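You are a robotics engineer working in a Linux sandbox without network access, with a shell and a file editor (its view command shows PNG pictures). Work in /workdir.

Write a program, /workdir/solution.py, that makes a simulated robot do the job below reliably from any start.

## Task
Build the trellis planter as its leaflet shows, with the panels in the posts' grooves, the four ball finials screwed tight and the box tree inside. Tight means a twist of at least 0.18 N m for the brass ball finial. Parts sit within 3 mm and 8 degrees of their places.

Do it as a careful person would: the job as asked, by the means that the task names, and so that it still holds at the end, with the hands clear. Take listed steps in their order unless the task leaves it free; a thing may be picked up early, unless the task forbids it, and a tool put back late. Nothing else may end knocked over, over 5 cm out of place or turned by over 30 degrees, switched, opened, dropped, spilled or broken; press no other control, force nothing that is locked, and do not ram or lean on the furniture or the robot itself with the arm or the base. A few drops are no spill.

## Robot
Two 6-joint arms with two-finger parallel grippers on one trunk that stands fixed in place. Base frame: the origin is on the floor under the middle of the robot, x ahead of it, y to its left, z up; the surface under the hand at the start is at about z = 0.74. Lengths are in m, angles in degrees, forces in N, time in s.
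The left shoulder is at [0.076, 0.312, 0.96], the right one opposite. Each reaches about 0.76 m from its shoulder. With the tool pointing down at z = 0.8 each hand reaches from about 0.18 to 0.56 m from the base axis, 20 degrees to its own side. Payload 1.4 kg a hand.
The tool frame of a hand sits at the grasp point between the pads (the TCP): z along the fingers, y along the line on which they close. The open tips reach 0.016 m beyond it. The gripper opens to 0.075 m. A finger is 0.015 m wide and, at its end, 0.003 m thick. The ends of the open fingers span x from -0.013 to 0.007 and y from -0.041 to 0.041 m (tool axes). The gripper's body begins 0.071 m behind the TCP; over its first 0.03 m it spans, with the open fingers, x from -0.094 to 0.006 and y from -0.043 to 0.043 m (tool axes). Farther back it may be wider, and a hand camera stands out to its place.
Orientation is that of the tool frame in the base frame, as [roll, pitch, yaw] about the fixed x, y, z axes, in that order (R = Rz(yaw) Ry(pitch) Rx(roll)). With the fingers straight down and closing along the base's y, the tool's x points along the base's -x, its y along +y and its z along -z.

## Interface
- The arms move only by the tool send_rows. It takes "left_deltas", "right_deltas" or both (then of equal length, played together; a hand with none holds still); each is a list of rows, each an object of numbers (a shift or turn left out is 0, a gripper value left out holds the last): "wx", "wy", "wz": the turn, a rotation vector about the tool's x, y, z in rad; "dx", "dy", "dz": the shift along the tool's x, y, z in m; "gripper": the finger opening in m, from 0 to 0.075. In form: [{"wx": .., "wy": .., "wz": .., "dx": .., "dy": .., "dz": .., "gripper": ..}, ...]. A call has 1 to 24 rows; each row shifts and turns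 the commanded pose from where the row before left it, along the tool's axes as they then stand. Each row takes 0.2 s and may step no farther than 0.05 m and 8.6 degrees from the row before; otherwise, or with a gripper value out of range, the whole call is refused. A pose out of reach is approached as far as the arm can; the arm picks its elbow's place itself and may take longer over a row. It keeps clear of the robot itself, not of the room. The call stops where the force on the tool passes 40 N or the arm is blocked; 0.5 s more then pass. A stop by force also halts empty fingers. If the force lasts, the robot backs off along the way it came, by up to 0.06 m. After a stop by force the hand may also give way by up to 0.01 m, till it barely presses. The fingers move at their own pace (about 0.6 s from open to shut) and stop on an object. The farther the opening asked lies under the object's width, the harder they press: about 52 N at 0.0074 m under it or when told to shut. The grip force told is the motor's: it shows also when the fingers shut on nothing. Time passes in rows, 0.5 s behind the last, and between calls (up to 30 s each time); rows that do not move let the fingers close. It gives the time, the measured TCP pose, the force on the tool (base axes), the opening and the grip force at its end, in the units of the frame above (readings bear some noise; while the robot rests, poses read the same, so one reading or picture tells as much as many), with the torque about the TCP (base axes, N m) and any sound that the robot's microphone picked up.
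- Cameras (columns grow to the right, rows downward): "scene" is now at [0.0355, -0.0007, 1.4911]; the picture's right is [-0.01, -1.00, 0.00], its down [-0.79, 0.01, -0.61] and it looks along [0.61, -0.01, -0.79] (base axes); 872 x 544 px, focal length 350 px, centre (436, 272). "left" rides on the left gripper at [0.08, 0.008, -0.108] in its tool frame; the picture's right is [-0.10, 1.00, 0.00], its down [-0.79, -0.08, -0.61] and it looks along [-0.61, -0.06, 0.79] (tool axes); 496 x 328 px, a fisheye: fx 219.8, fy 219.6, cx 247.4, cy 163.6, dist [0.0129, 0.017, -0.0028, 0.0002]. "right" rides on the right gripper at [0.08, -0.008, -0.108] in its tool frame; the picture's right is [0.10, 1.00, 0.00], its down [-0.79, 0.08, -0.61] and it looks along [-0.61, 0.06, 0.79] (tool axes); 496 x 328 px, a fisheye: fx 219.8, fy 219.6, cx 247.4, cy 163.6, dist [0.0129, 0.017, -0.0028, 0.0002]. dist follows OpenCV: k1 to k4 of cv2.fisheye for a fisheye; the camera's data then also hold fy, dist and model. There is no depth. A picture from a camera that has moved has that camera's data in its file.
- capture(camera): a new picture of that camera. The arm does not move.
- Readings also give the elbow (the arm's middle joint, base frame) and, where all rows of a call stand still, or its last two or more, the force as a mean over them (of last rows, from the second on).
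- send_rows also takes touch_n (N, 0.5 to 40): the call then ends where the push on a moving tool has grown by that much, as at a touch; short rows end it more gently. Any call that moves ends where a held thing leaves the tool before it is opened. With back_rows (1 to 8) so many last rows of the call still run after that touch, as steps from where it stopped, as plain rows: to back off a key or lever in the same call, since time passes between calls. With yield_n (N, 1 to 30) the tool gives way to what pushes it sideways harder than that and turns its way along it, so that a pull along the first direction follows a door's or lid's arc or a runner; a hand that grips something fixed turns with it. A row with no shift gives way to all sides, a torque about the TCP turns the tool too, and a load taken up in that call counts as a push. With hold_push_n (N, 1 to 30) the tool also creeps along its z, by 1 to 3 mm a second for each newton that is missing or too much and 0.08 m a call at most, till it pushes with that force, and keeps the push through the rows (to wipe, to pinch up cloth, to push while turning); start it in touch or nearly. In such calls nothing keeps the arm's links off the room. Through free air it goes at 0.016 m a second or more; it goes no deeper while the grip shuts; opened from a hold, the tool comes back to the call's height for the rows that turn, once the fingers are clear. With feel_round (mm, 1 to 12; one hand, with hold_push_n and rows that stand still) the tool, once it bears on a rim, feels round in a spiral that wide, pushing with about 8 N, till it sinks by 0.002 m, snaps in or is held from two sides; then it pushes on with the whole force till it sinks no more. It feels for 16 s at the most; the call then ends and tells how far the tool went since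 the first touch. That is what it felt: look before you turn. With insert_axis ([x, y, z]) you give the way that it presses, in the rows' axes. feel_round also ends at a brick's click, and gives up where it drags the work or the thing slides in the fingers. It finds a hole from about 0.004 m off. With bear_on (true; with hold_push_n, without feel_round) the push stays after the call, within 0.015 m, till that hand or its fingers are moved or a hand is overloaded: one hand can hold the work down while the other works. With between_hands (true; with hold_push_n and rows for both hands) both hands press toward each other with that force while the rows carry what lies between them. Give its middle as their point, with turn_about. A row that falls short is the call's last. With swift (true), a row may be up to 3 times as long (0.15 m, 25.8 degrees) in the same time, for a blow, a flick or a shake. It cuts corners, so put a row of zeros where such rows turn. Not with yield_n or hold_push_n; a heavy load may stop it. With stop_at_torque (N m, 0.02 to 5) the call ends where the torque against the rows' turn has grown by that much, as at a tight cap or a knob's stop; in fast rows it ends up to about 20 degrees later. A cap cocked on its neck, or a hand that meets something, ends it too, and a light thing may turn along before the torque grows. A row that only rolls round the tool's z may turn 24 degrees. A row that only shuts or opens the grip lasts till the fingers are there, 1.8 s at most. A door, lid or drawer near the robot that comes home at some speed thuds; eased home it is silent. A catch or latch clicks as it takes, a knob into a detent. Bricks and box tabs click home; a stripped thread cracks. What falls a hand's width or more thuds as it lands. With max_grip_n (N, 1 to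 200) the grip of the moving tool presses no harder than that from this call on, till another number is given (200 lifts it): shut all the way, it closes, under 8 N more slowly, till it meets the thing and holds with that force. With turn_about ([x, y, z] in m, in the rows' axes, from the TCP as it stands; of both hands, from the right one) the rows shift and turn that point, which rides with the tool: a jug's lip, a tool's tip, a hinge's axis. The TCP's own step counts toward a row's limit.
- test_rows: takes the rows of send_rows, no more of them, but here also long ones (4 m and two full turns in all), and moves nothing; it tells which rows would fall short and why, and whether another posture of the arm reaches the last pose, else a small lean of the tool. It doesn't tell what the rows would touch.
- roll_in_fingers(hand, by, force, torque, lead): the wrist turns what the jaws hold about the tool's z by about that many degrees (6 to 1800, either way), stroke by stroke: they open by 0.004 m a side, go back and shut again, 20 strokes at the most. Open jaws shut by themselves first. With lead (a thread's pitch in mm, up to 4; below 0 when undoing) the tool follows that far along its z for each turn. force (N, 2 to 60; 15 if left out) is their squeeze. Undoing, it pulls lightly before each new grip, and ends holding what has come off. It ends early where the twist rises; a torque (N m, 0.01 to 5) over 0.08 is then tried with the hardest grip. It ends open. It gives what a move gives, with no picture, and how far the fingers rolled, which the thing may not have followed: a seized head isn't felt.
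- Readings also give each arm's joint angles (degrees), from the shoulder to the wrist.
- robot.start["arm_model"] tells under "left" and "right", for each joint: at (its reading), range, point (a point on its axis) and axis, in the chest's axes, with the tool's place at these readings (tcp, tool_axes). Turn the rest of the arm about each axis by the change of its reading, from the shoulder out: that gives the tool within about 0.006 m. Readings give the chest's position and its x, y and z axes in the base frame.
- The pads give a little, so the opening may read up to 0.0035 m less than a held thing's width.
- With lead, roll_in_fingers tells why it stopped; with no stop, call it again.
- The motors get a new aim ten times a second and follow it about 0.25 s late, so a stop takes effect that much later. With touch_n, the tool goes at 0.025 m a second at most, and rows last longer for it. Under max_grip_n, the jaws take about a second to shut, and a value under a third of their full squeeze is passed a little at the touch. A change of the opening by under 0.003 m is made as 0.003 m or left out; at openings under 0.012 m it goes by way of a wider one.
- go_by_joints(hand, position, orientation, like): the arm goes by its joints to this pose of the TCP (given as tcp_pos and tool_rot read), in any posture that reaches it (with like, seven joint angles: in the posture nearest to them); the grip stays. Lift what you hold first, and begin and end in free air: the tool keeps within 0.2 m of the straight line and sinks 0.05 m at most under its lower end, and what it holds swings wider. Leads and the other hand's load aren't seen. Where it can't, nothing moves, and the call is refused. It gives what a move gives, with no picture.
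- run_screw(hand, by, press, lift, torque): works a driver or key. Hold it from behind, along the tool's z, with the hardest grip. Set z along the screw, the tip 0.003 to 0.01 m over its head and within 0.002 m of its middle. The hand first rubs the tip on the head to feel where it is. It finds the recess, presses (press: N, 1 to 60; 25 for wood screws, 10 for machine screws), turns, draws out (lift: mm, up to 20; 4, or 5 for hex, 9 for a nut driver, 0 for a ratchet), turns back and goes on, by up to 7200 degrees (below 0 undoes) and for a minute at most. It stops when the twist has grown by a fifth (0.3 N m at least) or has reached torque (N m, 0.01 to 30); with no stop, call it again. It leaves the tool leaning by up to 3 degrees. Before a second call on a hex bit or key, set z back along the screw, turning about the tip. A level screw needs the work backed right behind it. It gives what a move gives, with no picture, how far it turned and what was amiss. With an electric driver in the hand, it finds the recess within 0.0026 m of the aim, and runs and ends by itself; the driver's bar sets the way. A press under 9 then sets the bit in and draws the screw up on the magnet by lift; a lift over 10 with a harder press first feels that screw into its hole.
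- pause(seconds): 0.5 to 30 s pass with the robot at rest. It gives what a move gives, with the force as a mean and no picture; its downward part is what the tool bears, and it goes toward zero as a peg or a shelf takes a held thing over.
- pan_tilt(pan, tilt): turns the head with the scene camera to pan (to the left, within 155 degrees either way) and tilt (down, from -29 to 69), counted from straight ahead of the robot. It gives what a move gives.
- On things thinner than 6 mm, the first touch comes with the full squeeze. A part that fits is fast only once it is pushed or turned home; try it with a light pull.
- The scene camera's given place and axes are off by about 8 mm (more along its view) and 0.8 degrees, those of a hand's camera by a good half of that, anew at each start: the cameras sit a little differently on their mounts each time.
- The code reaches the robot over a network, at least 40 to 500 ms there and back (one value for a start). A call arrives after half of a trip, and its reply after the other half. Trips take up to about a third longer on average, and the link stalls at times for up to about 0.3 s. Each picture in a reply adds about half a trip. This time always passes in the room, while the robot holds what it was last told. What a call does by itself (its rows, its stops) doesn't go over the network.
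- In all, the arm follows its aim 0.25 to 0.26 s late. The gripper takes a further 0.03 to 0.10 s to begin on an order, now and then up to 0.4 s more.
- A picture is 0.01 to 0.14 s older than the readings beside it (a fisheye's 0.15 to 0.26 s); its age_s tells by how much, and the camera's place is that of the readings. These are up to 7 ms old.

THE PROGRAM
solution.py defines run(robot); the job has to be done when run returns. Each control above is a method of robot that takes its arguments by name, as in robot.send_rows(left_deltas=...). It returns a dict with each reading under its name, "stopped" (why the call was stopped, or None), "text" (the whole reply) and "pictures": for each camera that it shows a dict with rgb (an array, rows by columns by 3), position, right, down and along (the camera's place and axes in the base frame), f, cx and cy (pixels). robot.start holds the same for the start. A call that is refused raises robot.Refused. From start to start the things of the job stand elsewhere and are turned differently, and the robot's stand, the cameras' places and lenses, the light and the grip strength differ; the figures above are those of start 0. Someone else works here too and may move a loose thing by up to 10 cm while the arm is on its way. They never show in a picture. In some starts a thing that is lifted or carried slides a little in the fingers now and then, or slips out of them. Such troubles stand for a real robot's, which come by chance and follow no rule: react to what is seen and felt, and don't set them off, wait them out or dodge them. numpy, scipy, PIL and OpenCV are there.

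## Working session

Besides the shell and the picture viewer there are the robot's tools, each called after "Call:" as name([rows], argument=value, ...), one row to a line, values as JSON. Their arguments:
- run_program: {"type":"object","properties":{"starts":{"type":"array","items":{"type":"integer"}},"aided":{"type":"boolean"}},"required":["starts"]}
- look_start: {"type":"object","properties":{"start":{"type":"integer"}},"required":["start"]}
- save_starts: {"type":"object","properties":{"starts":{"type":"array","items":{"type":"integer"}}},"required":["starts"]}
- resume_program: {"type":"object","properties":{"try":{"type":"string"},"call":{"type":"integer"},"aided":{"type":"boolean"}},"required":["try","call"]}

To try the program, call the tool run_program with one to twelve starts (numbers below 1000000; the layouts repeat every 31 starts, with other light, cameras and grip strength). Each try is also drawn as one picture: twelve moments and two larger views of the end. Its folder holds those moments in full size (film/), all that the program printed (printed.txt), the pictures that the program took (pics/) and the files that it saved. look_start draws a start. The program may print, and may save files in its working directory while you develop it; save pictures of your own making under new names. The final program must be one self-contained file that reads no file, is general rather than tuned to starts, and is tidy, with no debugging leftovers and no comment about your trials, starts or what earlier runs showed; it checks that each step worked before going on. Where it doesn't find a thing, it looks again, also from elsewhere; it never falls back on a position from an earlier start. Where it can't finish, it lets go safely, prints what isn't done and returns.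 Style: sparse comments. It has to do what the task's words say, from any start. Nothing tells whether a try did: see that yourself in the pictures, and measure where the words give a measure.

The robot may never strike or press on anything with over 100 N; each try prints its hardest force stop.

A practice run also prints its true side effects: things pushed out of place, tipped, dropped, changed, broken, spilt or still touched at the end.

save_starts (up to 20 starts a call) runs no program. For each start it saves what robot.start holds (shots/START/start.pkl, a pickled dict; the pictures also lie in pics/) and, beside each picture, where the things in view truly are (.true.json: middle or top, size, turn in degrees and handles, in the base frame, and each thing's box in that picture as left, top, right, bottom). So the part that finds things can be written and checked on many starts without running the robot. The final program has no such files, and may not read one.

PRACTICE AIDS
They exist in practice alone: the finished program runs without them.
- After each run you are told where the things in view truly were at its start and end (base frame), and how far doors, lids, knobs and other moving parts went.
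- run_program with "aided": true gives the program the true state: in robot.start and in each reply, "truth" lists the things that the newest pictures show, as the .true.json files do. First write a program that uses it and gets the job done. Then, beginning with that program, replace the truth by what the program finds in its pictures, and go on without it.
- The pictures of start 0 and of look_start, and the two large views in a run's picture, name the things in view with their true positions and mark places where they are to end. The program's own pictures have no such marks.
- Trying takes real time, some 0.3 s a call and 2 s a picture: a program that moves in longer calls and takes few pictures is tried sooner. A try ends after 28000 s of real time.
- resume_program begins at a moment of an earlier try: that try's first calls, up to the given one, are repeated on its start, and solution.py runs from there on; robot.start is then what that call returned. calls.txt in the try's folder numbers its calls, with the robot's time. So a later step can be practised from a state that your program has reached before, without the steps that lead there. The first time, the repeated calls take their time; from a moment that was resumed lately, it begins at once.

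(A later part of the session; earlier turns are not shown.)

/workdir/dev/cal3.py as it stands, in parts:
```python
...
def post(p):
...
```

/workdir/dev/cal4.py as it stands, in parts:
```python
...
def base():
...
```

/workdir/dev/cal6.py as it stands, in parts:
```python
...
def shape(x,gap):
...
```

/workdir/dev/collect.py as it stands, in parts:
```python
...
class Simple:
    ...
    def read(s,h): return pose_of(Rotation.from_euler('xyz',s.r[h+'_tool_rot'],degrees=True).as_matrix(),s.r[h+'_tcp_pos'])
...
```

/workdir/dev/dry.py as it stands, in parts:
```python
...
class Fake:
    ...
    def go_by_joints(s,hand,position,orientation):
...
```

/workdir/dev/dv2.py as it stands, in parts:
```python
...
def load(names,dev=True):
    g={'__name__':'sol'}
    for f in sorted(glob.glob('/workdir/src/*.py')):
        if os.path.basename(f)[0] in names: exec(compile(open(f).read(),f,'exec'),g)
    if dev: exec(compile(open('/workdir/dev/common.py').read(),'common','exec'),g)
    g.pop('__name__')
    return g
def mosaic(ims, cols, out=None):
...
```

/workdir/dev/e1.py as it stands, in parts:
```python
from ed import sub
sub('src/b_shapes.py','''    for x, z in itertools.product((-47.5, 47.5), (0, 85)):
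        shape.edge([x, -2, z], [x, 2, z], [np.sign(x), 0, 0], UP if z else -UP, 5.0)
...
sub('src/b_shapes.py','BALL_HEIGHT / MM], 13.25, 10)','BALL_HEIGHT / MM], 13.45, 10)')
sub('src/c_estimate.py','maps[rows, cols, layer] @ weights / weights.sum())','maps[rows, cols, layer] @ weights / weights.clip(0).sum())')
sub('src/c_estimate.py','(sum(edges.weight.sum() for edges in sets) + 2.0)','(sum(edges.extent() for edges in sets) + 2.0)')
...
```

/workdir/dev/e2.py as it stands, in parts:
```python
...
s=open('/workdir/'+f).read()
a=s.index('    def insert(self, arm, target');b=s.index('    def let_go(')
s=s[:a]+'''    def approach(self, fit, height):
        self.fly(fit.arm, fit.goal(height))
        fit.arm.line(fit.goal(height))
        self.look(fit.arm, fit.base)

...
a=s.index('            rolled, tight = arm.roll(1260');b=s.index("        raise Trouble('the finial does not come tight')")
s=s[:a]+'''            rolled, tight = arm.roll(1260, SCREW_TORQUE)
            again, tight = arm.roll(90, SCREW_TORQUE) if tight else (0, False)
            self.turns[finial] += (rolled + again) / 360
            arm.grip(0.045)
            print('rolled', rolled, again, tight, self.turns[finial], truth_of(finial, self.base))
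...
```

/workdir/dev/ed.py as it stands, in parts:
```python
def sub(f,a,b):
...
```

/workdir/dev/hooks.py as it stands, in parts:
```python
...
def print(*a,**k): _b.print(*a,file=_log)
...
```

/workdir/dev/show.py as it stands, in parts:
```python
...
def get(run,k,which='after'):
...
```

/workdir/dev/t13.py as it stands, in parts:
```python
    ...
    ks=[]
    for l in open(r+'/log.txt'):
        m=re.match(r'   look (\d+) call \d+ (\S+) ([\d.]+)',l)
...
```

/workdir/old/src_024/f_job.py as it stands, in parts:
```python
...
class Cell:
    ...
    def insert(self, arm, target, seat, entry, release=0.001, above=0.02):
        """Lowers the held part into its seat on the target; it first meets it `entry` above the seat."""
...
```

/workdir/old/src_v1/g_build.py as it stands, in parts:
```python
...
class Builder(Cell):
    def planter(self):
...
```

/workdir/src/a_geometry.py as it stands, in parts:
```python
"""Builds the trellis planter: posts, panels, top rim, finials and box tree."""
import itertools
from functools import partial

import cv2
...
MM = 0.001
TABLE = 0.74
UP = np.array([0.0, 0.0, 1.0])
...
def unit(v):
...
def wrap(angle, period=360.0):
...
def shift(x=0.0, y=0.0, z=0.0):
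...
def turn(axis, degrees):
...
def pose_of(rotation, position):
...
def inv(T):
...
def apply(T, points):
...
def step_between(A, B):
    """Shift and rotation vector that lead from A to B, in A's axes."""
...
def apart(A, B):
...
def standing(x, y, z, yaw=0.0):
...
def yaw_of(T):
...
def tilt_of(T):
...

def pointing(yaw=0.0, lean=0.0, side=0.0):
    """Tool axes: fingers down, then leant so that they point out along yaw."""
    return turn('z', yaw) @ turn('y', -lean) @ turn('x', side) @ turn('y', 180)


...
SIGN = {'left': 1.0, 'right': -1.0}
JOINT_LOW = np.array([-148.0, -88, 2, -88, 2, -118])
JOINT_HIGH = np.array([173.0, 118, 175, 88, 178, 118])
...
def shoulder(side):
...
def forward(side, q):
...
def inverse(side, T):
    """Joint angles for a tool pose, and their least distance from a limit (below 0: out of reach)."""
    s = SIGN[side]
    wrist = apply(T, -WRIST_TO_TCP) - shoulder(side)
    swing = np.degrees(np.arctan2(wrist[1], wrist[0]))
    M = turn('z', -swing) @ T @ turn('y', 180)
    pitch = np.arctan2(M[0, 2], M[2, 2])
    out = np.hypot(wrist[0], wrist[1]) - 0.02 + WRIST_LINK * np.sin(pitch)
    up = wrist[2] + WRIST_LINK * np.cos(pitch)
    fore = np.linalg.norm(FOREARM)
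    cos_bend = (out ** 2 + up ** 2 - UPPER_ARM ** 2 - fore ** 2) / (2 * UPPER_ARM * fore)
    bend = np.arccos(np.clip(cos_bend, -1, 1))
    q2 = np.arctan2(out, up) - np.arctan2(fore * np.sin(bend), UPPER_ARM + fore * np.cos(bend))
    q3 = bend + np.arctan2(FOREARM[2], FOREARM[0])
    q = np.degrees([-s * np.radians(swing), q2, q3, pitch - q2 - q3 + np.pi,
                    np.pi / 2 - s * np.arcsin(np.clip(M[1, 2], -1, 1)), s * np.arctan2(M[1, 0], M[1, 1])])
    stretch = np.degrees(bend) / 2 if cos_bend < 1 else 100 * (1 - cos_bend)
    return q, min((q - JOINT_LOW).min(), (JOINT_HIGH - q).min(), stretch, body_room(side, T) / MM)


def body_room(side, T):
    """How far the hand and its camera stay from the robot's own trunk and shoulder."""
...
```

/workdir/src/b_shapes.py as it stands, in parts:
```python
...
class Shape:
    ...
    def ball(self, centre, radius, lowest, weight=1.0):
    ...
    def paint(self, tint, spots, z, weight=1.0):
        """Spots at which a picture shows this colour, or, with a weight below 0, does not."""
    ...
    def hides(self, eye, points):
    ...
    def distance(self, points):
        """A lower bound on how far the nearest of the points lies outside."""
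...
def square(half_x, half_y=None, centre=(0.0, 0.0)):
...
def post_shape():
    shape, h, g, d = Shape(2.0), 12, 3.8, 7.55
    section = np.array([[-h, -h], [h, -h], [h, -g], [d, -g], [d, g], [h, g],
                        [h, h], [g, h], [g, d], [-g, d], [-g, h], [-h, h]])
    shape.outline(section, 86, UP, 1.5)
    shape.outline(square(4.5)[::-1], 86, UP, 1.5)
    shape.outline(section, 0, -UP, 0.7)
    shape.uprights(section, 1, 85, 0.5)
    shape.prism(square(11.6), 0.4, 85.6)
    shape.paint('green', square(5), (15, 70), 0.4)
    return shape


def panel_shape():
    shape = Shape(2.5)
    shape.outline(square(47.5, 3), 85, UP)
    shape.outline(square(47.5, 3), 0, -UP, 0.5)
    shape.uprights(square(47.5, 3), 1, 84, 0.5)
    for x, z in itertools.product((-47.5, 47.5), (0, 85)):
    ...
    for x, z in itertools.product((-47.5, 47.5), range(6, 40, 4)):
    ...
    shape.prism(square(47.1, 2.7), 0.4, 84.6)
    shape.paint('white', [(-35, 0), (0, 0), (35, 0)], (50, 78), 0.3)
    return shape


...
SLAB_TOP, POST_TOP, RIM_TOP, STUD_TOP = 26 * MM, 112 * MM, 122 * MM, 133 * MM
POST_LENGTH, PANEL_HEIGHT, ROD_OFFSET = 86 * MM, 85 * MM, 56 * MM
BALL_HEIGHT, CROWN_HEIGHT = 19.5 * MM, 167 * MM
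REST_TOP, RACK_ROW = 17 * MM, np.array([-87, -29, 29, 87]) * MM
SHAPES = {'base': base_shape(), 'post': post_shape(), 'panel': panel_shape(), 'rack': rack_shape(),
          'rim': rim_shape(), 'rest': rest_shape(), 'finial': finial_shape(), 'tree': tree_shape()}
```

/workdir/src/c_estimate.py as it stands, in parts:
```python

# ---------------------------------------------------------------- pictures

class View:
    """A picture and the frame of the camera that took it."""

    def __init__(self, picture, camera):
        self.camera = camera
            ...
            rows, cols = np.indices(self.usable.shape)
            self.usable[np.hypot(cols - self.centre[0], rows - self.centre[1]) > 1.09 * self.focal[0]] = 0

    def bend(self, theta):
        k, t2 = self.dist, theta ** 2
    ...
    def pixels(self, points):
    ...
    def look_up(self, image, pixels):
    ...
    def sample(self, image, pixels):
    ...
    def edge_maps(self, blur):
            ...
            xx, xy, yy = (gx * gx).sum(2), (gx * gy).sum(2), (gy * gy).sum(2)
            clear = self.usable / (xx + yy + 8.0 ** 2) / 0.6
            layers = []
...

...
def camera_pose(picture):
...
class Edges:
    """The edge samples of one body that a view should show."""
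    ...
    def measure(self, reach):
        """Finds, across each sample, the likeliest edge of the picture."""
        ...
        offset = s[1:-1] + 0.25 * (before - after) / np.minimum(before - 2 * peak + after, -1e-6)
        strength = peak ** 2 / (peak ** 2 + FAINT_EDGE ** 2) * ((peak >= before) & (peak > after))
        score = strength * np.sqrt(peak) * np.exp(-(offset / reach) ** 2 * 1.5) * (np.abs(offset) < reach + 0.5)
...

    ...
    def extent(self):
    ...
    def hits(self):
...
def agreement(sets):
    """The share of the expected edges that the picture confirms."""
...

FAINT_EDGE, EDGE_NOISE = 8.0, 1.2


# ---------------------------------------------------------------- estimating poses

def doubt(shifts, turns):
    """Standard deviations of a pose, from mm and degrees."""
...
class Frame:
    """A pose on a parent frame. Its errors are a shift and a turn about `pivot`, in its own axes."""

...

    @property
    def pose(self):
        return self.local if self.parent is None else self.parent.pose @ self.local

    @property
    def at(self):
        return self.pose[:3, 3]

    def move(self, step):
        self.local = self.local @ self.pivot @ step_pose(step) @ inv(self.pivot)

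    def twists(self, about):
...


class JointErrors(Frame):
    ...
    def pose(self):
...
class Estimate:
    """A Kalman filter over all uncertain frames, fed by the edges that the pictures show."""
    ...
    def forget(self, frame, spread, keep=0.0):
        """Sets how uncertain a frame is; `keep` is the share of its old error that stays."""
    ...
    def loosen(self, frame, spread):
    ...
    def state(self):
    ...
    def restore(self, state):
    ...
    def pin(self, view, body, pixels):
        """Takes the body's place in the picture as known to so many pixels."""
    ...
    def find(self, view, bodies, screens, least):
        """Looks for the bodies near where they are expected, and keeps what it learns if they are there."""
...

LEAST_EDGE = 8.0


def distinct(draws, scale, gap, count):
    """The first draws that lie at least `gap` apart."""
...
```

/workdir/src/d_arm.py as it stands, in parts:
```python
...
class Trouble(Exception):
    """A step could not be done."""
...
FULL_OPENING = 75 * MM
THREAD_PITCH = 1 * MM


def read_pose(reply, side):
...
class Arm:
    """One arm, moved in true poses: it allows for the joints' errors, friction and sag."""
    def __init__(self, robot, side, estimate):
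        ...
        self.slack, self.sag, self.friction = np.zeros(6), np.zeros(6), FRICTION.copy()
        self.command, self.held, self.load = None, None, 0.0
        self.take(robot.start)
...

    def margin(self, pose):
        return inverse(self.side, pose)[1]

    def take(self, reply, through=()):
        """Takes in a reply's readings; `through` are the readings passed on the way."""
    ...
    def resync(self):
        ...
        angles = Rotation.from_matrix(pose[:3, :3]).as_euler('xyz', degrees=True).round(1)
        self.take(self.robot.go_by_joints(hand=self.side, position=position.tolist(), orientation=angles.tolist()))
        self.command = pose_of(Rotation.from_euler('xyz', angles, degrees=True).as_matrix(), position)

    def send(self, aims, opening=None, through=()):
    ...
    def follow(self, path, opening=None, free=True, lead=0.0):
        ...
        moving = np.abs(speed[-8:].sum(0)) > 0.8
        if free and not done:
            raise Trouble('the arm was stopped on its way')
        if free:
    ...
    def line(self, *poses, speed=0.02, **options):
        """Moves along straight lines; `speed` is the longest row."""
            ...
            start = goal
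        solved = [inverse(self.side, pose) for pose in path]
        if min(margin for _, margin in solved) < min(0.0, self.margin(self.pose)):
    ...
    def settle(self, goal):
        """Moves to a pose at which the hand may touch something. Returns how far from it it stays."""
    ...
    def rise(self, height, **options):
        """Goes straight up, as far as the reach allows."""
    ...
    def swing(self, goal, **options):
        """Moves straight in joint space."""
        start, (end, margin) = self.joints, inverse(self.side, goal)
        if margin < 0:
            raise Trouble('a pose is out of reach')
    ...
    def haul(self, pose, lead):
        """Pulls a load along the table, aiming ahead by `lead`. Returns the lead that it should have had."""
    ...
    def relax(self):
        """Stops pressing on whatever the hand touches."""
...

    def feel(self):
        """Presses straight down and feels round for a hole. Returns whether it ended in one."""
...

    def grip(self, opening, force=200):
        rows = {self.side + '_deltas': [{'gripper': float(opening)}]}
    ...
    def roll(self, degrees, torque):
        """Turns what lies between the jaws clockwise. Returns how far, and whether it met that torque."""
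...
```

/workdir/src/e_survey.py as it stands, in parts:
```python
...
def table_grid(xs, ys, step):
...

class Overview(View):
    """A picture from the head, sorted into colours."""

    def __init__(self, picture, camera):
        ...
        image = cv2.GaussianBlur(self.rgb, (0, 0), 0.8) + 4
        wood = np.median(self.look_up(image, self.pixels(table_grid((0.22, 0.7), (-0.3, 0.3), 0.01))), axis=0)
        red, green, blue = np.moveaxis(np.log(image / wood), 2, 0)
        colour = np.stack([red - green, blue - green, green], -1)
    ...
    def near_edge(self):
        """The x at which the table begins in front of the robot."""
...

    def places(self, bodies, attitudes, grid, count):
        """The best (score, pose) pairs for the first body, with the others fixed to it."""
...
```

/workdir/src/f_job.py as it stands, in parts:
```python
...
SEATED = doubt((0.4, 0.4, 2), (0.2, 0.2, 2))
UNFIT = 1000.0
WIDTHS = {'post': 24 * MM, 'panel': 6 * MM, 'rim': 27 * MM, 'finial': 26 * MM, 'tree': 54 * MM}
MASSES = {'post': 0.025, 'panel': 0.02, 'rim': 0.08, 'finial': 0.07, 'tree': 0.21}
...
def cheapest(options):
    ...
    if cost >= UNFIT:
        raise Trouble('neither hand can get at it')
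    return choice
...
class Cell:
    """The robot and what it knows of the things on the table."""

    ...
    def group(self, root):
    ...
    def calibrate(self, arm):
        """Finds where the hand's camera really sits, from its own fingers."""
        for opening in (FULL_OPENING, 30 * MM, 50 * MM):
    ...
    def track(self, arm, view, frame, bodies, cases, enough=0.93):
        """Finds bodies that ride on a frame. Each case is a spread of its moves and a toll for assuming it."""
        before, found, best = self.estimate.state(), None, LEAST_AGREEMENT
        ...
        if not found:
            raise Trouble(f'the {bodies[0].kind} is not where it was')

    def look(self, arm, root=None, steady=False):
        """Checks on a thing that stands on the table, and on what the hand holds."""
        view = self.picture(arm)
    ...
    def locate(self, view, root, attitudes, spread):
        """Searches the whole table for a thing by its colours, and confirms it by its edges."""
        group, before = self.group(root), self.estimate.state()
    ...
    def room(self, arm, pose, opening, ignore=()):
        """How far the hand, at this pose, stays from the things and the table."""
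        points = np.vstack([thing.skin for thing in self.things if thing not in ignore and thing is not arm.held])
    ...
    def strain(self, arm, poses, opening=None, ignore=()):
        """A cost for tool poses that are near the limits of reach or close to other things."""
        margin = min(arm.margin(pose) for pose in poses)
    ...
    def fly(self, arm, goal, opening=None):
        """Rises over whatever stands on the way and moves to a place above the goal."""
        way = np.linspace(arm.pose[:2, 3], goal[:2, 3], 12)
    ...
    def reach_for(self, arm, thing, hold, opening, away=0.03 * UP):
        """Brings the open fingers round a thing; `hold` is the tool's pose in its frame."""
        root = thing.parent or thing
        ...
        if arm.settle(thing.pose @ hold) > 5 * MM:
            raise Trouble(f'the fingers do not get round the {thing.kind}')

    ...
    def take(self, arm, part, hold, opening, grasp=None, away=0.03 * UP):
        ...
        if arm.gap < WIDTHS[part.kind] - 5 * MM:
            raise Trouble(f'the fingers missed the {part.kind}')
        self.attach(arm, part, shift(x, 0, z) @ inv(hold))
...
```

View /workdir/start0/pics/000_scene.png

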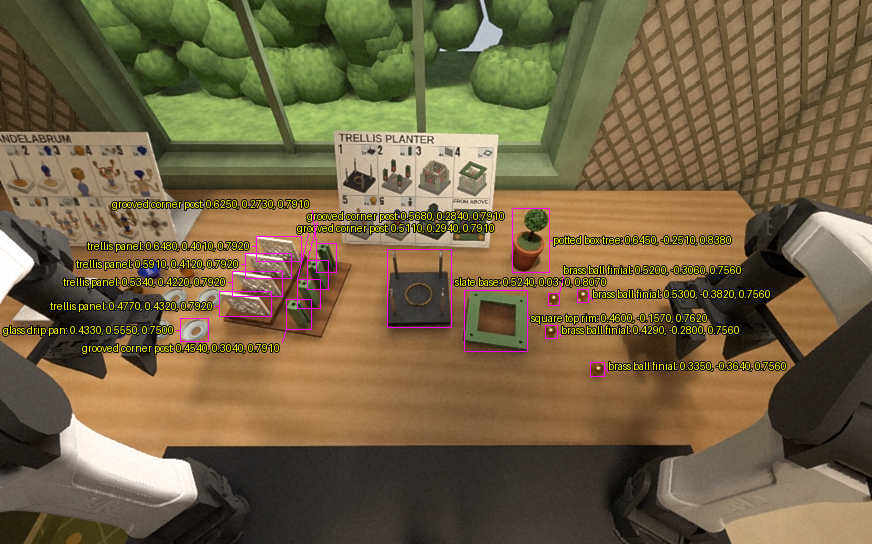

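```bash
cd /workdir; grep -H TROUBLE runs/02[3-6]*/log.txt | sed -E 's/runs\///; s/\/log.txt//' ; ls runs/026_start54/pics | tail -4; ls runs/026_start55/pics | tail -4; ls runs/024_start33/pics | tail -4; python - <<'E'
import cv2,glob,numpy as np,sys
sys.path.insert(0,'dev')
from dv2 import mosaic
ims=[]
for r in ('024_start33','026_start54','026_start55'):
    f=sorted(glob.glob(f'runs/{r}/pics/*.png'))
    f=sorted(f,key=lambda s:int(s.split('/')[-1].split('_')[0]))[-3:]
    for x in f:
        im=cv2.imread(x)
        if 'scene' in x: im=im[150:478,190:686]
        ims.append(im)
mosaic(ims,3,'v/a.png')
E
```

```text
025_start41:TROUBLE screw 3 the finial does not come tight call 631
025_start41:TROUBLE screw 3 the finial does not come tight call 720
026_start44:TROUBLE screw 2 the arm was stopped on its way call 526
026_start44:TROUBLE screw 2 the arm was stopped on its way call 570
026_start44:TROUBLE screw 2 the arm was stopped on its way call 614
026_start45:TROUBLE finial 4 the arm was stopped on its way call 436
026_start45:TROUBLE finial 4 the arm was stopped on its way call 445
026_start47:TROUBLE base the base is not where it was call 39
026_start48:TROUBLE rim the fingers do not get round the rim call 342
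026_start48:TROUBLE finial 1 a pose is out of reach call 377
026_start49:TROUBLE screw 1 the base is not where it was call 517
026_start49:TROUBLE screw 1 the base is not where it was call 527
026_start49:TROUBLE screw 1 the base is not where it was call 543
026_start50:TROUBLE finial 1 the finial is not where it was call 386
026_start51:TROUBLE base the base is not where it was call 22
026_start51:TROUBLE base the base is not where it was call 33
026_start51:TROUBLE base the base is not where it was call 44
026_start53:TROUBLE finial 4 the finial is not where it was call 443
026_start54:TROUBLE panel 3 the arm was stopped on its way call 313
026_start55:TROUBLE finial 4 the arm was stopped on its way call 521
359_left.json
359_left.png
360_right.json
360_right.png
580_left.json
580_left.png
581_right.json
581_right.png
147_left.json
147_left.png
148_right.json
148_right.png
```

View /workdir/v/a.png

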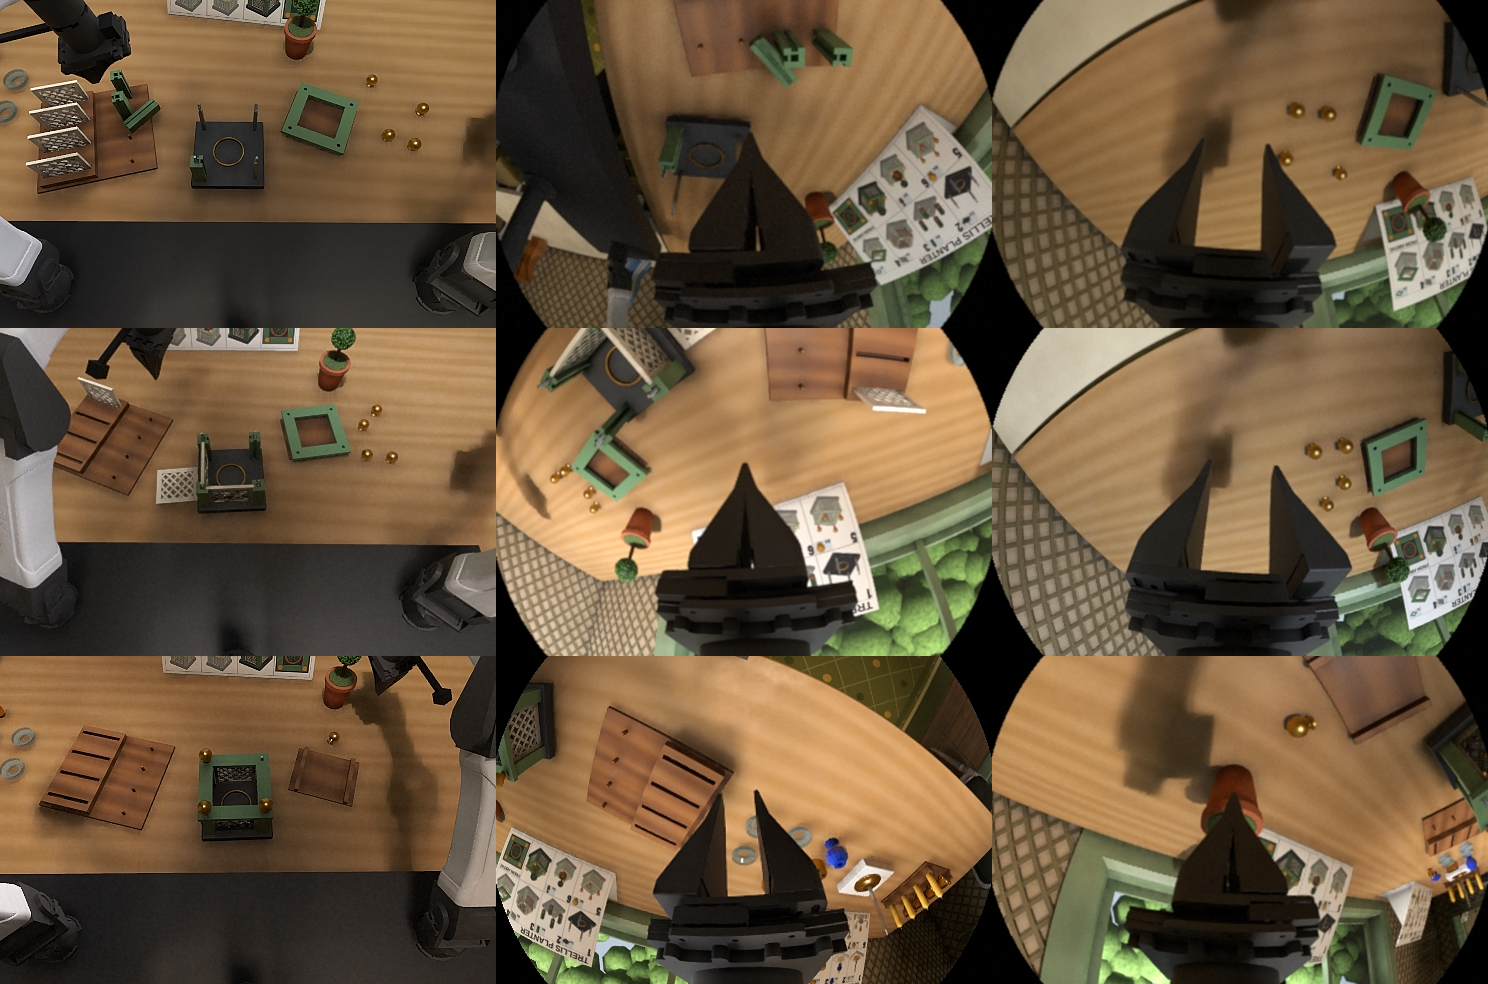

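```bash
cd /workdir/dev; grep -n "look.* panel " ../runs/026_start46/log.txt | head -12; python - <<'E'
import sys
sys.argv=['x']
from show import *
ims=[]
import re
ks=[int(m.group(1)) for m in re.finditer(r'look (\d+) call \d+ (base\+panel\+post|panel\+rack) ',open('/workdir/runs/026_start46/log.txt').read())]
print(ks)
best=[]
for k in ks:
    try: job,v,bodies,screens,d=get('026_start46',k)
    except Exception: continue
    for p in job.panels:
        if p.parent in (job.base,job.rack):
            c=apply(p.pose,[0,0,.042]);s=v.camera.at-c;dist=np.linalg.norm(s)
            uv=v.pixels(c[None])[0]
            if 60<uv[0]<430 and 40<uv[1]<200: best.append((abs(s@p.pose[:3,1])/dist**3,k,job.panels.index(p)))
best.sort(reverse=True)
for _,k,i in best[:6]:
    job,v,bodies,screens,d=get('026_start46',k);p=job.panels[i]
    xs,zs=np.meshgrid(np.arange(-50,50,.25),np.arange(90,-5,-.25))
    side=np.sign((v.camera.at-p.at)@p.pose[:3,1])
    P=apply(p.pose,np.stack([xs,0*xs+3*side,zs],-1)*MM)
    ims.append(np.clip(v.sample(v.rgb,v.pixels(P)),0,255).astype(np.uint8)[...,::-1])
mosaic(ims,3,'/workdir/v/a.png')
E
```

```text
186:   look 134 call 258 panel 0.75 moved [0.8 0.2 0.1] [ 0.1 -0.3  0.1] (0.2s)
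187:   look 135 call 258 panel 0.75 moved [0. 0. 0.] [0. 0. 0.] (0.2s)
188:   look 136 call 258 panel 0.74 moved [0. 0. 0.] [0. 0. 0.] (0.2s)
190:   look 138 call 262 panel 0.66 moved [ 0.4 -0.  -0.7] [ 0.   0.3 -0.1] (0.2s)
191:   look 139 call 262 panel 0.75 moved [ 2.7 -0.  -1.3] [-0.  -1.  -0.1] (0.2s)
192:   look 140 call 262 panel 0.77 moved [0. 0. 0.] [0. 0. 0.] (0.2s)
198:   look 144 call 268 panel 0.64 moved [-0.3 -0.  -0.3] [-0.   0.2 -0.1] (0.1s)
199:   look 145 call 268 panel 0.79 moved [-1.7 -0.  -0.3] [-0.   0.8 -0.1] (0.2s)
200:   look 146 call 268 panel 0.80 moved [0. 0. 0.] [0. 0. 0.] (0.3s)
214:   look 153 call 291 panel 0.80 moved [0.9 0.5 0.1] [ 0.4 -0.2  0.3] (0.3s)
215:   look 154 call 291 panel 0.81 moved [0. 0. 0.] [0. 0. 0.] (0.2s)
217:   look 156 call 295 panel 0.79 moved [-0.2 -0.   0. ] [-0.   0.2  0. ] (0.2s)
[131, 132, 133, 149, 150, 151, 152, 155, 158, 159, 160, 161, 162, 163, 166, 170, 171, 172, 173, 174, 175, 178, 182, 183, 184, 189, 192, 195]
```

View /workdir/v/a.png

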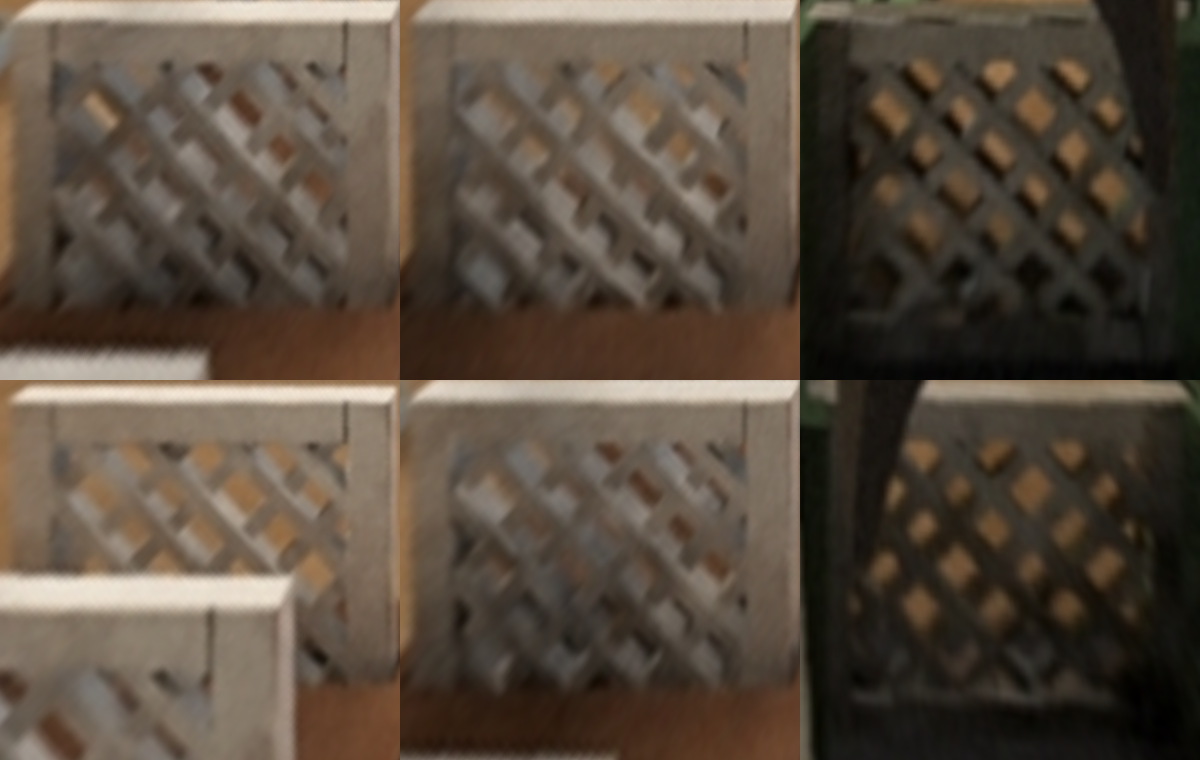

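```bash
cd /workdir; cp -r src old/src_026; cp -r dev old/dev_026; cat dev/ed.py; cat > /tmp/ed1.py <<'E'
import sys;sys.path.insert(0,'/workdir/dev')
from ed import sub
A,B,C,D,Ee='a_geometry.py','b_shapes.py','c_estimate.py','d_arm.py','e_survey.py'
sub(A,"import itertools\nfrom functools","import itertools\nfrom contextlib import suppress\nfrom functools")
sub(A,"""    stretch = np.degrees(bend) / 2 if cos_bend < 1 else 100 * (1 - cos_bend)
    return q, min((q - JOINT_LOW).min(), (JOINT_HIGH - q).min(), stretch, body_room(side, T) / MM)
""","""    return q, min(joint_room(q), body_room(side, T) / MM, 100 * (1 - cos_bend) if cos_bend > 1 else np.inf)


def joint_room(q):
    \"\"\"How far joint angles stay from their limits and from a stretched elbow.\"\"\"
    stretch = np.interp(q[2], (0, 13.8, 28, 46, 180), (-3, 0, 3, 16, 90))
    return min((q - JOINT_LOW).min(), (JOINT_HIGH - q).min(), stretch)
""")
sub(A,"""def pointing(yaw""","""def heading(T):
    \"\"\"The yaw along which a tool points or leans.\"\"\"
    return np.degrees(np.arctan2(-T[0, 1], T[1, 1]))


def pointing(yaw""")
sub(A,"""def pointing(yaw=0.0, lean=0.0, side=0.0):""","""def pointing(yaw=0.0, lean=0.0):""")
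sub(A,""" @ turn('y', -lean) @ turn('x', side) @ turn('y', 180)""",""" @ turn('y', 180 - lean)""")
sub(B,"shape.paint('green', square(5), (15, 70), 0.4)","shape.paint('green', square(7), (8, 43, 78), 0.4)")
sub(B,"shape.paint('white', [(-35, 0), (0, 0), (35, 0)], (50, 78), 0.3)","""shape.paint('white', [(-42, 0), (42, 0)], (6, 30, 55, 79), 0.2)
    shape.paint('white', [(-15, 0), (15, 0)], (6, 79), 0.1)""")
sub(C,"""1.09 * self.focal[0]] = 0
""","""1.09 * self.focal[0]] = 0
        self.faint = np.interp(np.median(self.rgb[self.usable > 0]), (50, 100), (5.0, FAINT_EDGE))
""")
sub(C,"(xx + yy + 8.0 ** 2)","(xx + yy + self.faint ** 2)")
sub(C,"""        strength = peak ** 2 / (peak ** 2 + FAINT_EDGE ** 2) *""","""        faint = np.where(self.weight > 0, self.view.faint, FAINT_EDGE)[:, None]
        strength = peak ** 2 / (peak ** 2 + faint ** 2) *""")
sub(C,"""FAINT_EDGE, EDGE_NOISE = 8.0, 1.2


""","")
sub(C,"""LEAST_EDGE = 8.0


""","")
sub(C,"""- pictures

class View""","""- pictures

FAINT_EDGE, EDGE_NOISE, LEAST_EDGE = 8.0, 1.2, 8.0


class View""")
sub(D,"""THREAD_PITCH = 1 * MM
""","""THREAD_PITCH = 1 * MM
WIDTHS = {'base': 8 * MM, 'post': 24 * MM, 'panel': 6 * MM, 'rim': 27 * MM, 'finial': 26 * MM, 'tree': 54 * MM}
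""")
sub(D,"""    def margin(self, pose):
        return inverse(self.side, pose)[1]
""","""    @property
    def has_dropped(self):
        return self.held is not None and self.gap < WIDTHS[self.held.kind] / 3

    def solve(self, pose):
        q, margin = inverse(self.side, pose)
        return q, min(margin, joint_room(q - self.errors.local))

    def margin(self, pose):
        return self.solve(pose)[1]
""")
sub(D,"""        self.take(self.robot.go_by_joints(hand=self.side, position=position.tolist(), orientation=angles.tolist()))
        self.command = pose_of(Rotation.from_euler('xyz', angles, degrees=True).as_matrix(), position)
""","""        self.command = forward(self.side, self.reading)
        with suppress(self.robot.Refused):
            self.take(self.robot.go_by_joints(hand=self.side, position=position.tolist(), orientation=angles.tolist()))
            self.command = pose_of(Rotation.from_euler('xyz', angles, degrees=True).as_matrix(), position)
""")
sub(D,"""        if free and not done:
""","""        if self.has_dropped:
            raise Trouble(f'the {self.held.kind} slipped out of the fingers')
        if free and not done:
""")
sub(D,"solved = [inverse(self.side, pose) for pose in path]","solved = [self.solve(pose) for pose in path]")
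sub(D,"self.joints, inverse(self.side, goal)\n","self.joints, self.solve(goal)\n")
s=open('/workdir/src/'+D).read();i=s.index("    def feel(self)");j=s.index("    def grip(self");open('/workdir/src/'+D,'w').write(s[:i]+s[j:])
sub(Ee,"""class Overview(View):
    \"\"\"A picture from the head, sorted into colours.\"\"\"
""","""class Overview(View):
    \"\"\"A picture of the table, sorted into colours.\"\"\"
""")
sub(Ee,"""        wood = np.median(self.look_up(image, self.pixels(table_grid((0.22, 0.7), (-0.3, 0.3), 0.01))), axis=0)
""","""        table = self.pixels(table_grid((0.22, 0.7), (-0.45, 0.45), 0.01))
        shown = self.look_up(image, table[self.look_up(self.usable, table) > 0])
        brightness = shown.sum(1)
        wood = np.median(shown[brightness >= 0.5 * np.percentile(brightness, 75)], axis=0)
""")
sub(Ee,"""    def places(self""","""    def without(self, things):
        \"\"\"Fades the colours of things that are known to be there.\"\"\"
        for thing in things:
            outline = cv2.convexHull(self.pixels(thing.skin).round().astype(np.int32))
            mask = cv2.dilate(cv2.fillConvexPoly(np.zeros_like(self.usable), outline, 1), np.ones((5, 5), np.uint8)) > 0
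            for tint in {paint[0] for paint in thing.shape.paints}:
                self.tints[tint][mask] *= 0.25
        return self

    def places(self""")
E
python /tmp/ed1.py; cat dev/t_survey.py
```

```text
def sub(f,a,b):
    f='/workdir/'+f
    s=open(f).read();assert a in s,(f,a);open(f,'w').write(s.replace(a,b))
from colours import *
import time
for st in range(31):
    v,est,T=scene_truth(st);S=pickle.load(open(f'shots/{st}/start.pkl','rb'));t0=time.time()
    o=Overview(S['pictures']['scene'],v.camera);G=table_grid((.2,.74),(-.56,.56),.01)
    out='%2d edge %.3f'%(st,o.near_edge())
    for name,bodies,att,g,n in (('base',T['base'],[turn('z',a) for a in range(0,90,6)],G,2),('rim',T['rim'],[standing(0,0,.017,a) for a in range(0,90,6)],G,2),
        ('rack',T['rack']+T['post']+T['panel'],[turn('z',a) for a in range(0,360,6)],G,2),('tree',T['tree'],[np.eye(4)],table_grid((.2,.74),(-.56,.56),.005),2),('finial',T['finial'][:1],[np.eye(4)],table_grid((.2,.74),(-.56,.56),.003),6)):
        r=o.places(bodies,att,g,n);out+=' | '+name
        for s,p in r[:(1 if n==2 else 6)]:
            b=min(T[name],key=lambda b:np.linalg.norm(b.at-p[:3,3]));d=np.linalg.norm(b.at-p[:3,3])*1000
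            out+=' %.2f:%.0f'%(s,d)+('/%.0f'%wrap(yaw_of(b.pose)-yaw_of(p),360 if name=='rack' else 90) if len(att)>1 else '')
    print(out,'%.1fs'%(time.time()-t0))Traceback (most recent call last):
  File "/tmp/ed1.py", line 4, in <module>
    sub(A,"import itertools\nfrom functools","import itertools\nfrom contextlib import suppress\nfrom functools")
    ~~~^^^^^^^^^^^^^^^^^^^^^^^^^^^^^^^^^^^^^^^^^^^^^^^^^^^^^^^^^^^^^^^^^^^^^^^^^^^^^^^^^^^^^^^^^^^^^^^^^^^^^^^^^^
  File "/workdir/dev/ed.py", line 3, in sub
    s=open(f).read();assert a in s,(f,a);open(f,'w').write(s.replace(a,b))
      ~~~~^^^
FileNotFoundError: [Errno 2] No such file or directory: '/workdir/a_geometry.py'
```

```bash
cd /workdir; sed -i "s#^A,B,C,D,Ee=.*#A,B,C,D,Ee=['src/'+x for x in ('a_geometry.py','b_shapes.py','c_estimate.py','d_arm.py','e_survey.py')]#" /tmp/ed1.py; python /tmp/ed1.py; rm src/f_job.py src/g_build.py
cat > src/f_cell.py <<'E'


# ---------------------------------------------------------------- the work cell

PARKED = {side: shift(0.25, 0.46 * sign, 0.98) @ pointing(25 * sign) for side, sign in SIGN.items()}
ON_TABLE = (doubt((1, 1, 0), (0, 0, 0.6)), 0.0), (doubt((7, 7, 0), (0, 0, 4)), 0.1)
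IN_HAND = ((doubt((0.4, 0, 0.4), (0, 0.4, 0)), 0.0), (doubt((0.6, 0, 0.6), (0, 4, 0)), 0.03),
           (doubt((5, 0.5, 5), (1, 8, 1)), 0.17))
TWISTED_IN_HAND = ((doubt((6, 0.5, 6), (3, 22, 3)), 0.2),)
GRIPPED = doubt((1.2, 0.5, 1.2), (0.7, 1.3, 0.7))
SEATED = doubt((0.4, 0.4, 2), (0.2, 0.2, 2))
UNFIT = 1000.0
MASSES = {'post': 0.025, 'panel': 0.02, 'rim': 0.08, 'finial': 0.07, 'tree': 0.21}
OPENINGS = {'post': 42 * MM, 'panel': 30 * MM, 'rim': 45 * MM, 'finial': 45 * MM, 'tree': FULL_OPENING}


def raised(pose, height):
    return shift(z=height) @ pose


def levelled(pose, z=TABLE):
    return standing(*pose[:2, 3], z, yaw_of(pose))


def bearing(side, point):
    offset = point - shoulder(side)
    return np.degrees(np.arctan2(offset[1], offset[0]))


class Thing(Frame):
    """`sure`: its pose is known. `stray`: it may have fallen. `homes`: where it came from and was to go."""

    def __init__(self, kind, parent, local):
        super().__init__(parent, local, SHAPES[kind])
        self.kind, self.sure, self.stray, self.homes = kind, parent is not None, False, []

    @property
    def skin(self):
        return apply(self.pose, self.shape.skin)


class Cell:
    """The robot and what it knows of the things on the table."""

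    def __init__(self, robot):
        self.robot, self.estimate, self.things = robot, Estimate(), []
        self.arms = {side: Arm(robot, side, self.estimate) for side in SIGN}
        self.neck = Frame(None, np.eye(4))
        self.eye = self.estimate.forget(Frame(self.neck, np.eye(4)), doubt((8, 8, 11), 0.9))
        self.base, self.rack, self.rest, self.rim, self.tree = map(self.add, ('base', 'rack', 'rest', 'rim', 'tree'))
        for k, x in enumerate(RACK_ROW):
            self.add('post', self.rack, standing(x, 0, RACK_TOP, 90 * k - 90), doubt((0.5, 0.5, 0.2), (0.2, 0.2, 1)))
            self.add('panel', self.rack, standing(x, 130 * MM, 9.7 * MM, -90), doubt((0.5, 0.5, 0.3), (1, 0.2, 0.5)))
        self.finials = [self.add('finial') for _ in range(4)]
        self.table_edge, self.focus, self.failures = None, None, 0

    def add(self, kind, parent=None, local=UNSEEN, spread=np.zeros(6)):
        self.things.append(self.estimate.forget(Thing(kind, parent, local), spread))
        return self.things[-1]

    def group(self, root):
        return [root] + [thing for thing in self.things if thing.parent is root]

    def screens(self, arm):
        return [thing for thing in self.things if thing.sure] + arm.bulk

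    def cheapest(self, options):
        """The best of (cost, choice) pairs. After a failure, chance has a say, so that it tries another way."""
        options = [option for option in options if option[0] < UNFIT]
        if not options:
            raise Trouble('neither hand can get at it')
        chance = self.estimate.random.normal(0, 3.0 * min(self.failures, 4), len(options))
        return options[np.argmin([cost for cost, _ in options] + chance)][1]

    # -------- looking

    def picture(self, arm, kind=View):
        return kind(self.robot.capture(camera=arm.side)['pictures'][arm.side], arm.camera)

    def calibrate(self, arm):
        """Finds where the hand's camera really sits, from its own fingers."""
        for opening in (FULL_OPENING, 30 * MM, 50 * MM):
            arm.grip(opening)
            self.estimate.find(self.picture(arm), arm.outlines, (), 0.5)

    def track(self, arm, view, frame, bodies, cases, enough=0.93):
        """Finds bodies that ride on a frame. Each case is a spread of its moves and a toll for assuming it."""
        before, found, best = self.estimate.state(), None, 0.3 if self.failures else 0.42
        for spread, toll in cases:
            if best + toll < enough:
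                self.estimate.restore(before)
                self.estimate.loosen(frame, spread)
                share = self.estimate.find(view, bodies, self.screens(arm), best + toll)
                if share >= best + toll:
                    found, best = self.estimate.state(), share - toll
        self.estimate.restore(found or before)
        if not found:
            raise Trouble(f'the {bodies[0].kind} is not where it was')

    def in_view(self, arm, view, root):
        return sum(Edges(view, body, self.screens(arm)).extent() for body in self.group(root)) > 2 * LEAST_EDGE

    def look(self, arm, root=None, steady=False):
        """Checks on a thing that stands on the table, and on what the hand holds."""
        view = self.picture(arm)
        if root and self.in_view(arm, view, root):
            self.track(arm, view, root, self.group(root), ON_TABLE, 0.68)
        if arm.held and not (steady and arm.held.kind == 'panel'):
            self.track(arm, view, arm.palm, [arm.held], IN_HAND + (TWISTED_IN_HAND if self.failures else ()))
        return view

    # -------- moving

    def room(self, arm, pose, opening, ignore=()):
        """How far the hand, at this pose, stays from the things and the table."""
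        points = np.vstack([thing.skin for thing in self.things if thing not in ignore and thing is not arm.held])
        points = points[np.linalg.norm(points - pose[:3, 3], axis=1) < 0.22]
        places = [shift(y=opening / 2), shift(y=-opening / 2), np.eye(4), arm.housing.local]
        least = 1.0
        for piece, place in zip([*arm.bulk, arm.housing], places):
            if len(points):
                least = min(least, piece.shape.distance(apply(inv(pose @ place), points)))
            above = apply(pose @ place, piece.shape.skin)[:, 2].min() - TABLE
            least = min(least, above + (10 * MM if piece in arm.fingers else 0))
        return least

    def strain(self, arm, poses, opening=None, ignore=()):
        """A cost for tool poses that are near the limits of reach or close to other things."""
        margin = min(arm.margin(pose) for pose in poses)
        if margin < 2:
            return UNFIT
        cost = max(16 - margin, 0) ** 2 / 8
        if opening is not None:
            room = min(self.room(arm, pose, opening, ignore) for pose in poses) / MM
            cost += UNFIT if room < 1 else max(14 - room, 0) ** 2 / 6
        return cost

    def lowest(self, arm, pose):
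        """The lowest point of the hand and its load at a tool pose."""
        pieces = [piece for piece in (*arm.bulk, arm.housing, arm.held) if piece]
        return min(apply(pose @ inv(arm.pose) @ piece.pose, piece.shape.skin)[:, 2].min() for piece in pieces)

    def overhead(self, arm, pose, floor):
        """A pose near this one, well within reach, at which the hand and its load stay above `floor`."""
        pose = raised(pose, max(floor - self.lowest(arm, pose), 0))
        inward = unit((shoulder(arm.side) - pose[:3, 3]) * [1, 1, 0])
        shifts = np.arange(-16, 41) * 5 * MM
        margins = np.array([arm.margin(shift(*inward * by) @ pose) for by in shifts])
        cost = np.abs(shifts) / MM + 6 * np.maximum(12 - margins, 0) + 100 * np.maximum(4 - margins, 0)
        return shift(*inward * shifts[cost.argmin()]) @ pose

    def draw_out(self, arm):
        """Lifts the hand and its load straight out of the planter."""
        height = TABLE + STUD_TOP + 10 * MM - self.lowest(arm, arm.pose)
        if height > 5 * MM and np.abs(apply(inv(self.base.pose), arm.pose[:3, 3])[:2]).max() < 0.08:
            arm.rise(height, free=False)

    def fly(self, arm, goal, opening=None):
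        """Rises over whatever stands on the way and moves to a place above the goal."""
        self.draw_out(arm)
        way = np.linspace(arm.pose[:2, 3], goal[:2, 3], 12)
        points = np.vstack([thing.skin for thing in self.things if thing is not arm.held])
        near = np.linalg.norm(points[:, None, :2] - way, axis=2).min(1) < 0.1
        floor = points[near, 2].max(initial=TABLE + 0.135) + 0.025
        high, goal = self.overhead(arm, arm.pose, floor), self.overhead(arm, goal, floor)
        if apart(high, arm.pose)[0] > 8 * MM:
            arm.line(high)
        middle = forward(arm.side, (arm.joints + arm.solve(goal)[0]) / 2)
        if self.lowest(arm, middle) < floor - 0.02:
            arm.swing(self.overhead(arm, middle, floor))
        arm.swing(goal, opening=opening)

    def park(self, arm):
        goal = PARKED[arm.side]
        if arm.held:
            yaw = 10 * SIGN[arm.side] - heading(arm.pose)
            goal = standing(0.4, 0.42 * SIGN[arm.side], 0.98, yaw) @ pose_of(arm.pose[:3, :3], 0)
        if apart(arm.pose, goal)[0] > 0.05:
            self.fly(arm, goal)

    def clear_way(self, arm=None):
        for other in self.arms.values():
            if other is not arm:
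                self.park(other)

    # -------- handling

    def reach_for(self, arm, thing, hold, opening, away=0.03 * UP):
        """Brings the open fingers round a thing; `hold` is the tool's pose in its frame."""
        root = thing.parent or thing
        self.clear_way(arm)
        self.fly(arm, shift(*2 * away) @ thing.pose @ hold, opening)
        self.look(arm, root)
        for share in (1.0, 0.6):
            arm.line(shift(*share * away) @ thing.pose @ hold)
            self.look(arm, root)
        if arm.settle(thing.pose @ hold) > 5.5 * MM:
            raise Trouble(f'the fingers do not get round the {thing.kind}')

    def attach(self, arm, part, local):
        part.homes, part.pivot = [Frame(part.parent, part.local)], np.eye(4)
        part.parent, part.local, arm.held, arm.palm.local = arm.palm, local, part, np.eye(4)
        self.estimate.forget(part, np.zeros(6))
        self.estimate.forget(arm.palm, GRIPPED)

    def take(self, arm, part, hold, errand, grasp=None):
        """Picks a part up for an errand. Where it must be met at a slant, as `grasp`, it settles into `hold` once free."""
        meet, self.focus = hold if grasp is None else grasp, part
        away = -0.06 * (part.pose @ meet)[:3, 2] if part.kind == 'tree' else 0.03 * UP
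        self.reach_for(arm, part, meet, OPENINGS[part.kind], away)
        x, _, z = step_between(arm.pose, part.pose @ meet)[:3]
        arm.grip(0, 200 if grasp is None else 6)
        if abs(arm.gap - WIDTHS[part.kind]) > 5 * MM:
            raise Trouble(f'the fingers missed the {part.kind}')
        self.attach(arm, part, shift(x, 0, z) @ inv(hold))
        arm.load, arm.errand = MASSES[part.kind], errand
        arm.line(raised(arm.pose, 0.024), speed=0.01)
        if grasp is not None:
            arm.grip(0)
        self.look(arm)

    def detach(self, arm, target, local, spread):
        part, arm.held, arm.load, arm.errand = arm.held, None, 0.0, None
        part.parent, part.local = target, local
        self.estimate.forget(part, spread)

    def let_go(self, arm, target, seat, spread=SEATED, opening=0.0):
        """Opens the fingers and draws them clear of a tree's crown."""
        kind = arm.held.kind
        self.detach(arm, target, seat, spread)
        arm.relax()
        arm.grip(np.clip(arm.gap + 0.016, opening, FULL_OPENING))
        if kind == 'tree':
            arm.line(arm.pose @ shift(z=-0.06))
E
cat > src/g_search.py <<'E'


# ---------------------------------------------------------------- finding parts, also fallen ones

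HEAD_POSES = ((0, 62), (12, 55), (-12, 55))
SEARCH_AREA = (0.2, 0.76), (-0.58, 0.58)
ANYWHERE = doubt((100, 100, 0.3), (0.1, 0.1, 3.5))
RESTING, LEANING = doubt((4, 4, 2), (2, 2, 7)), doubt((6, 6, 8), (14, 14, 8))
UPRIGHT = doubt((2, 2, 0.5), (0.3, 0.3, 3))
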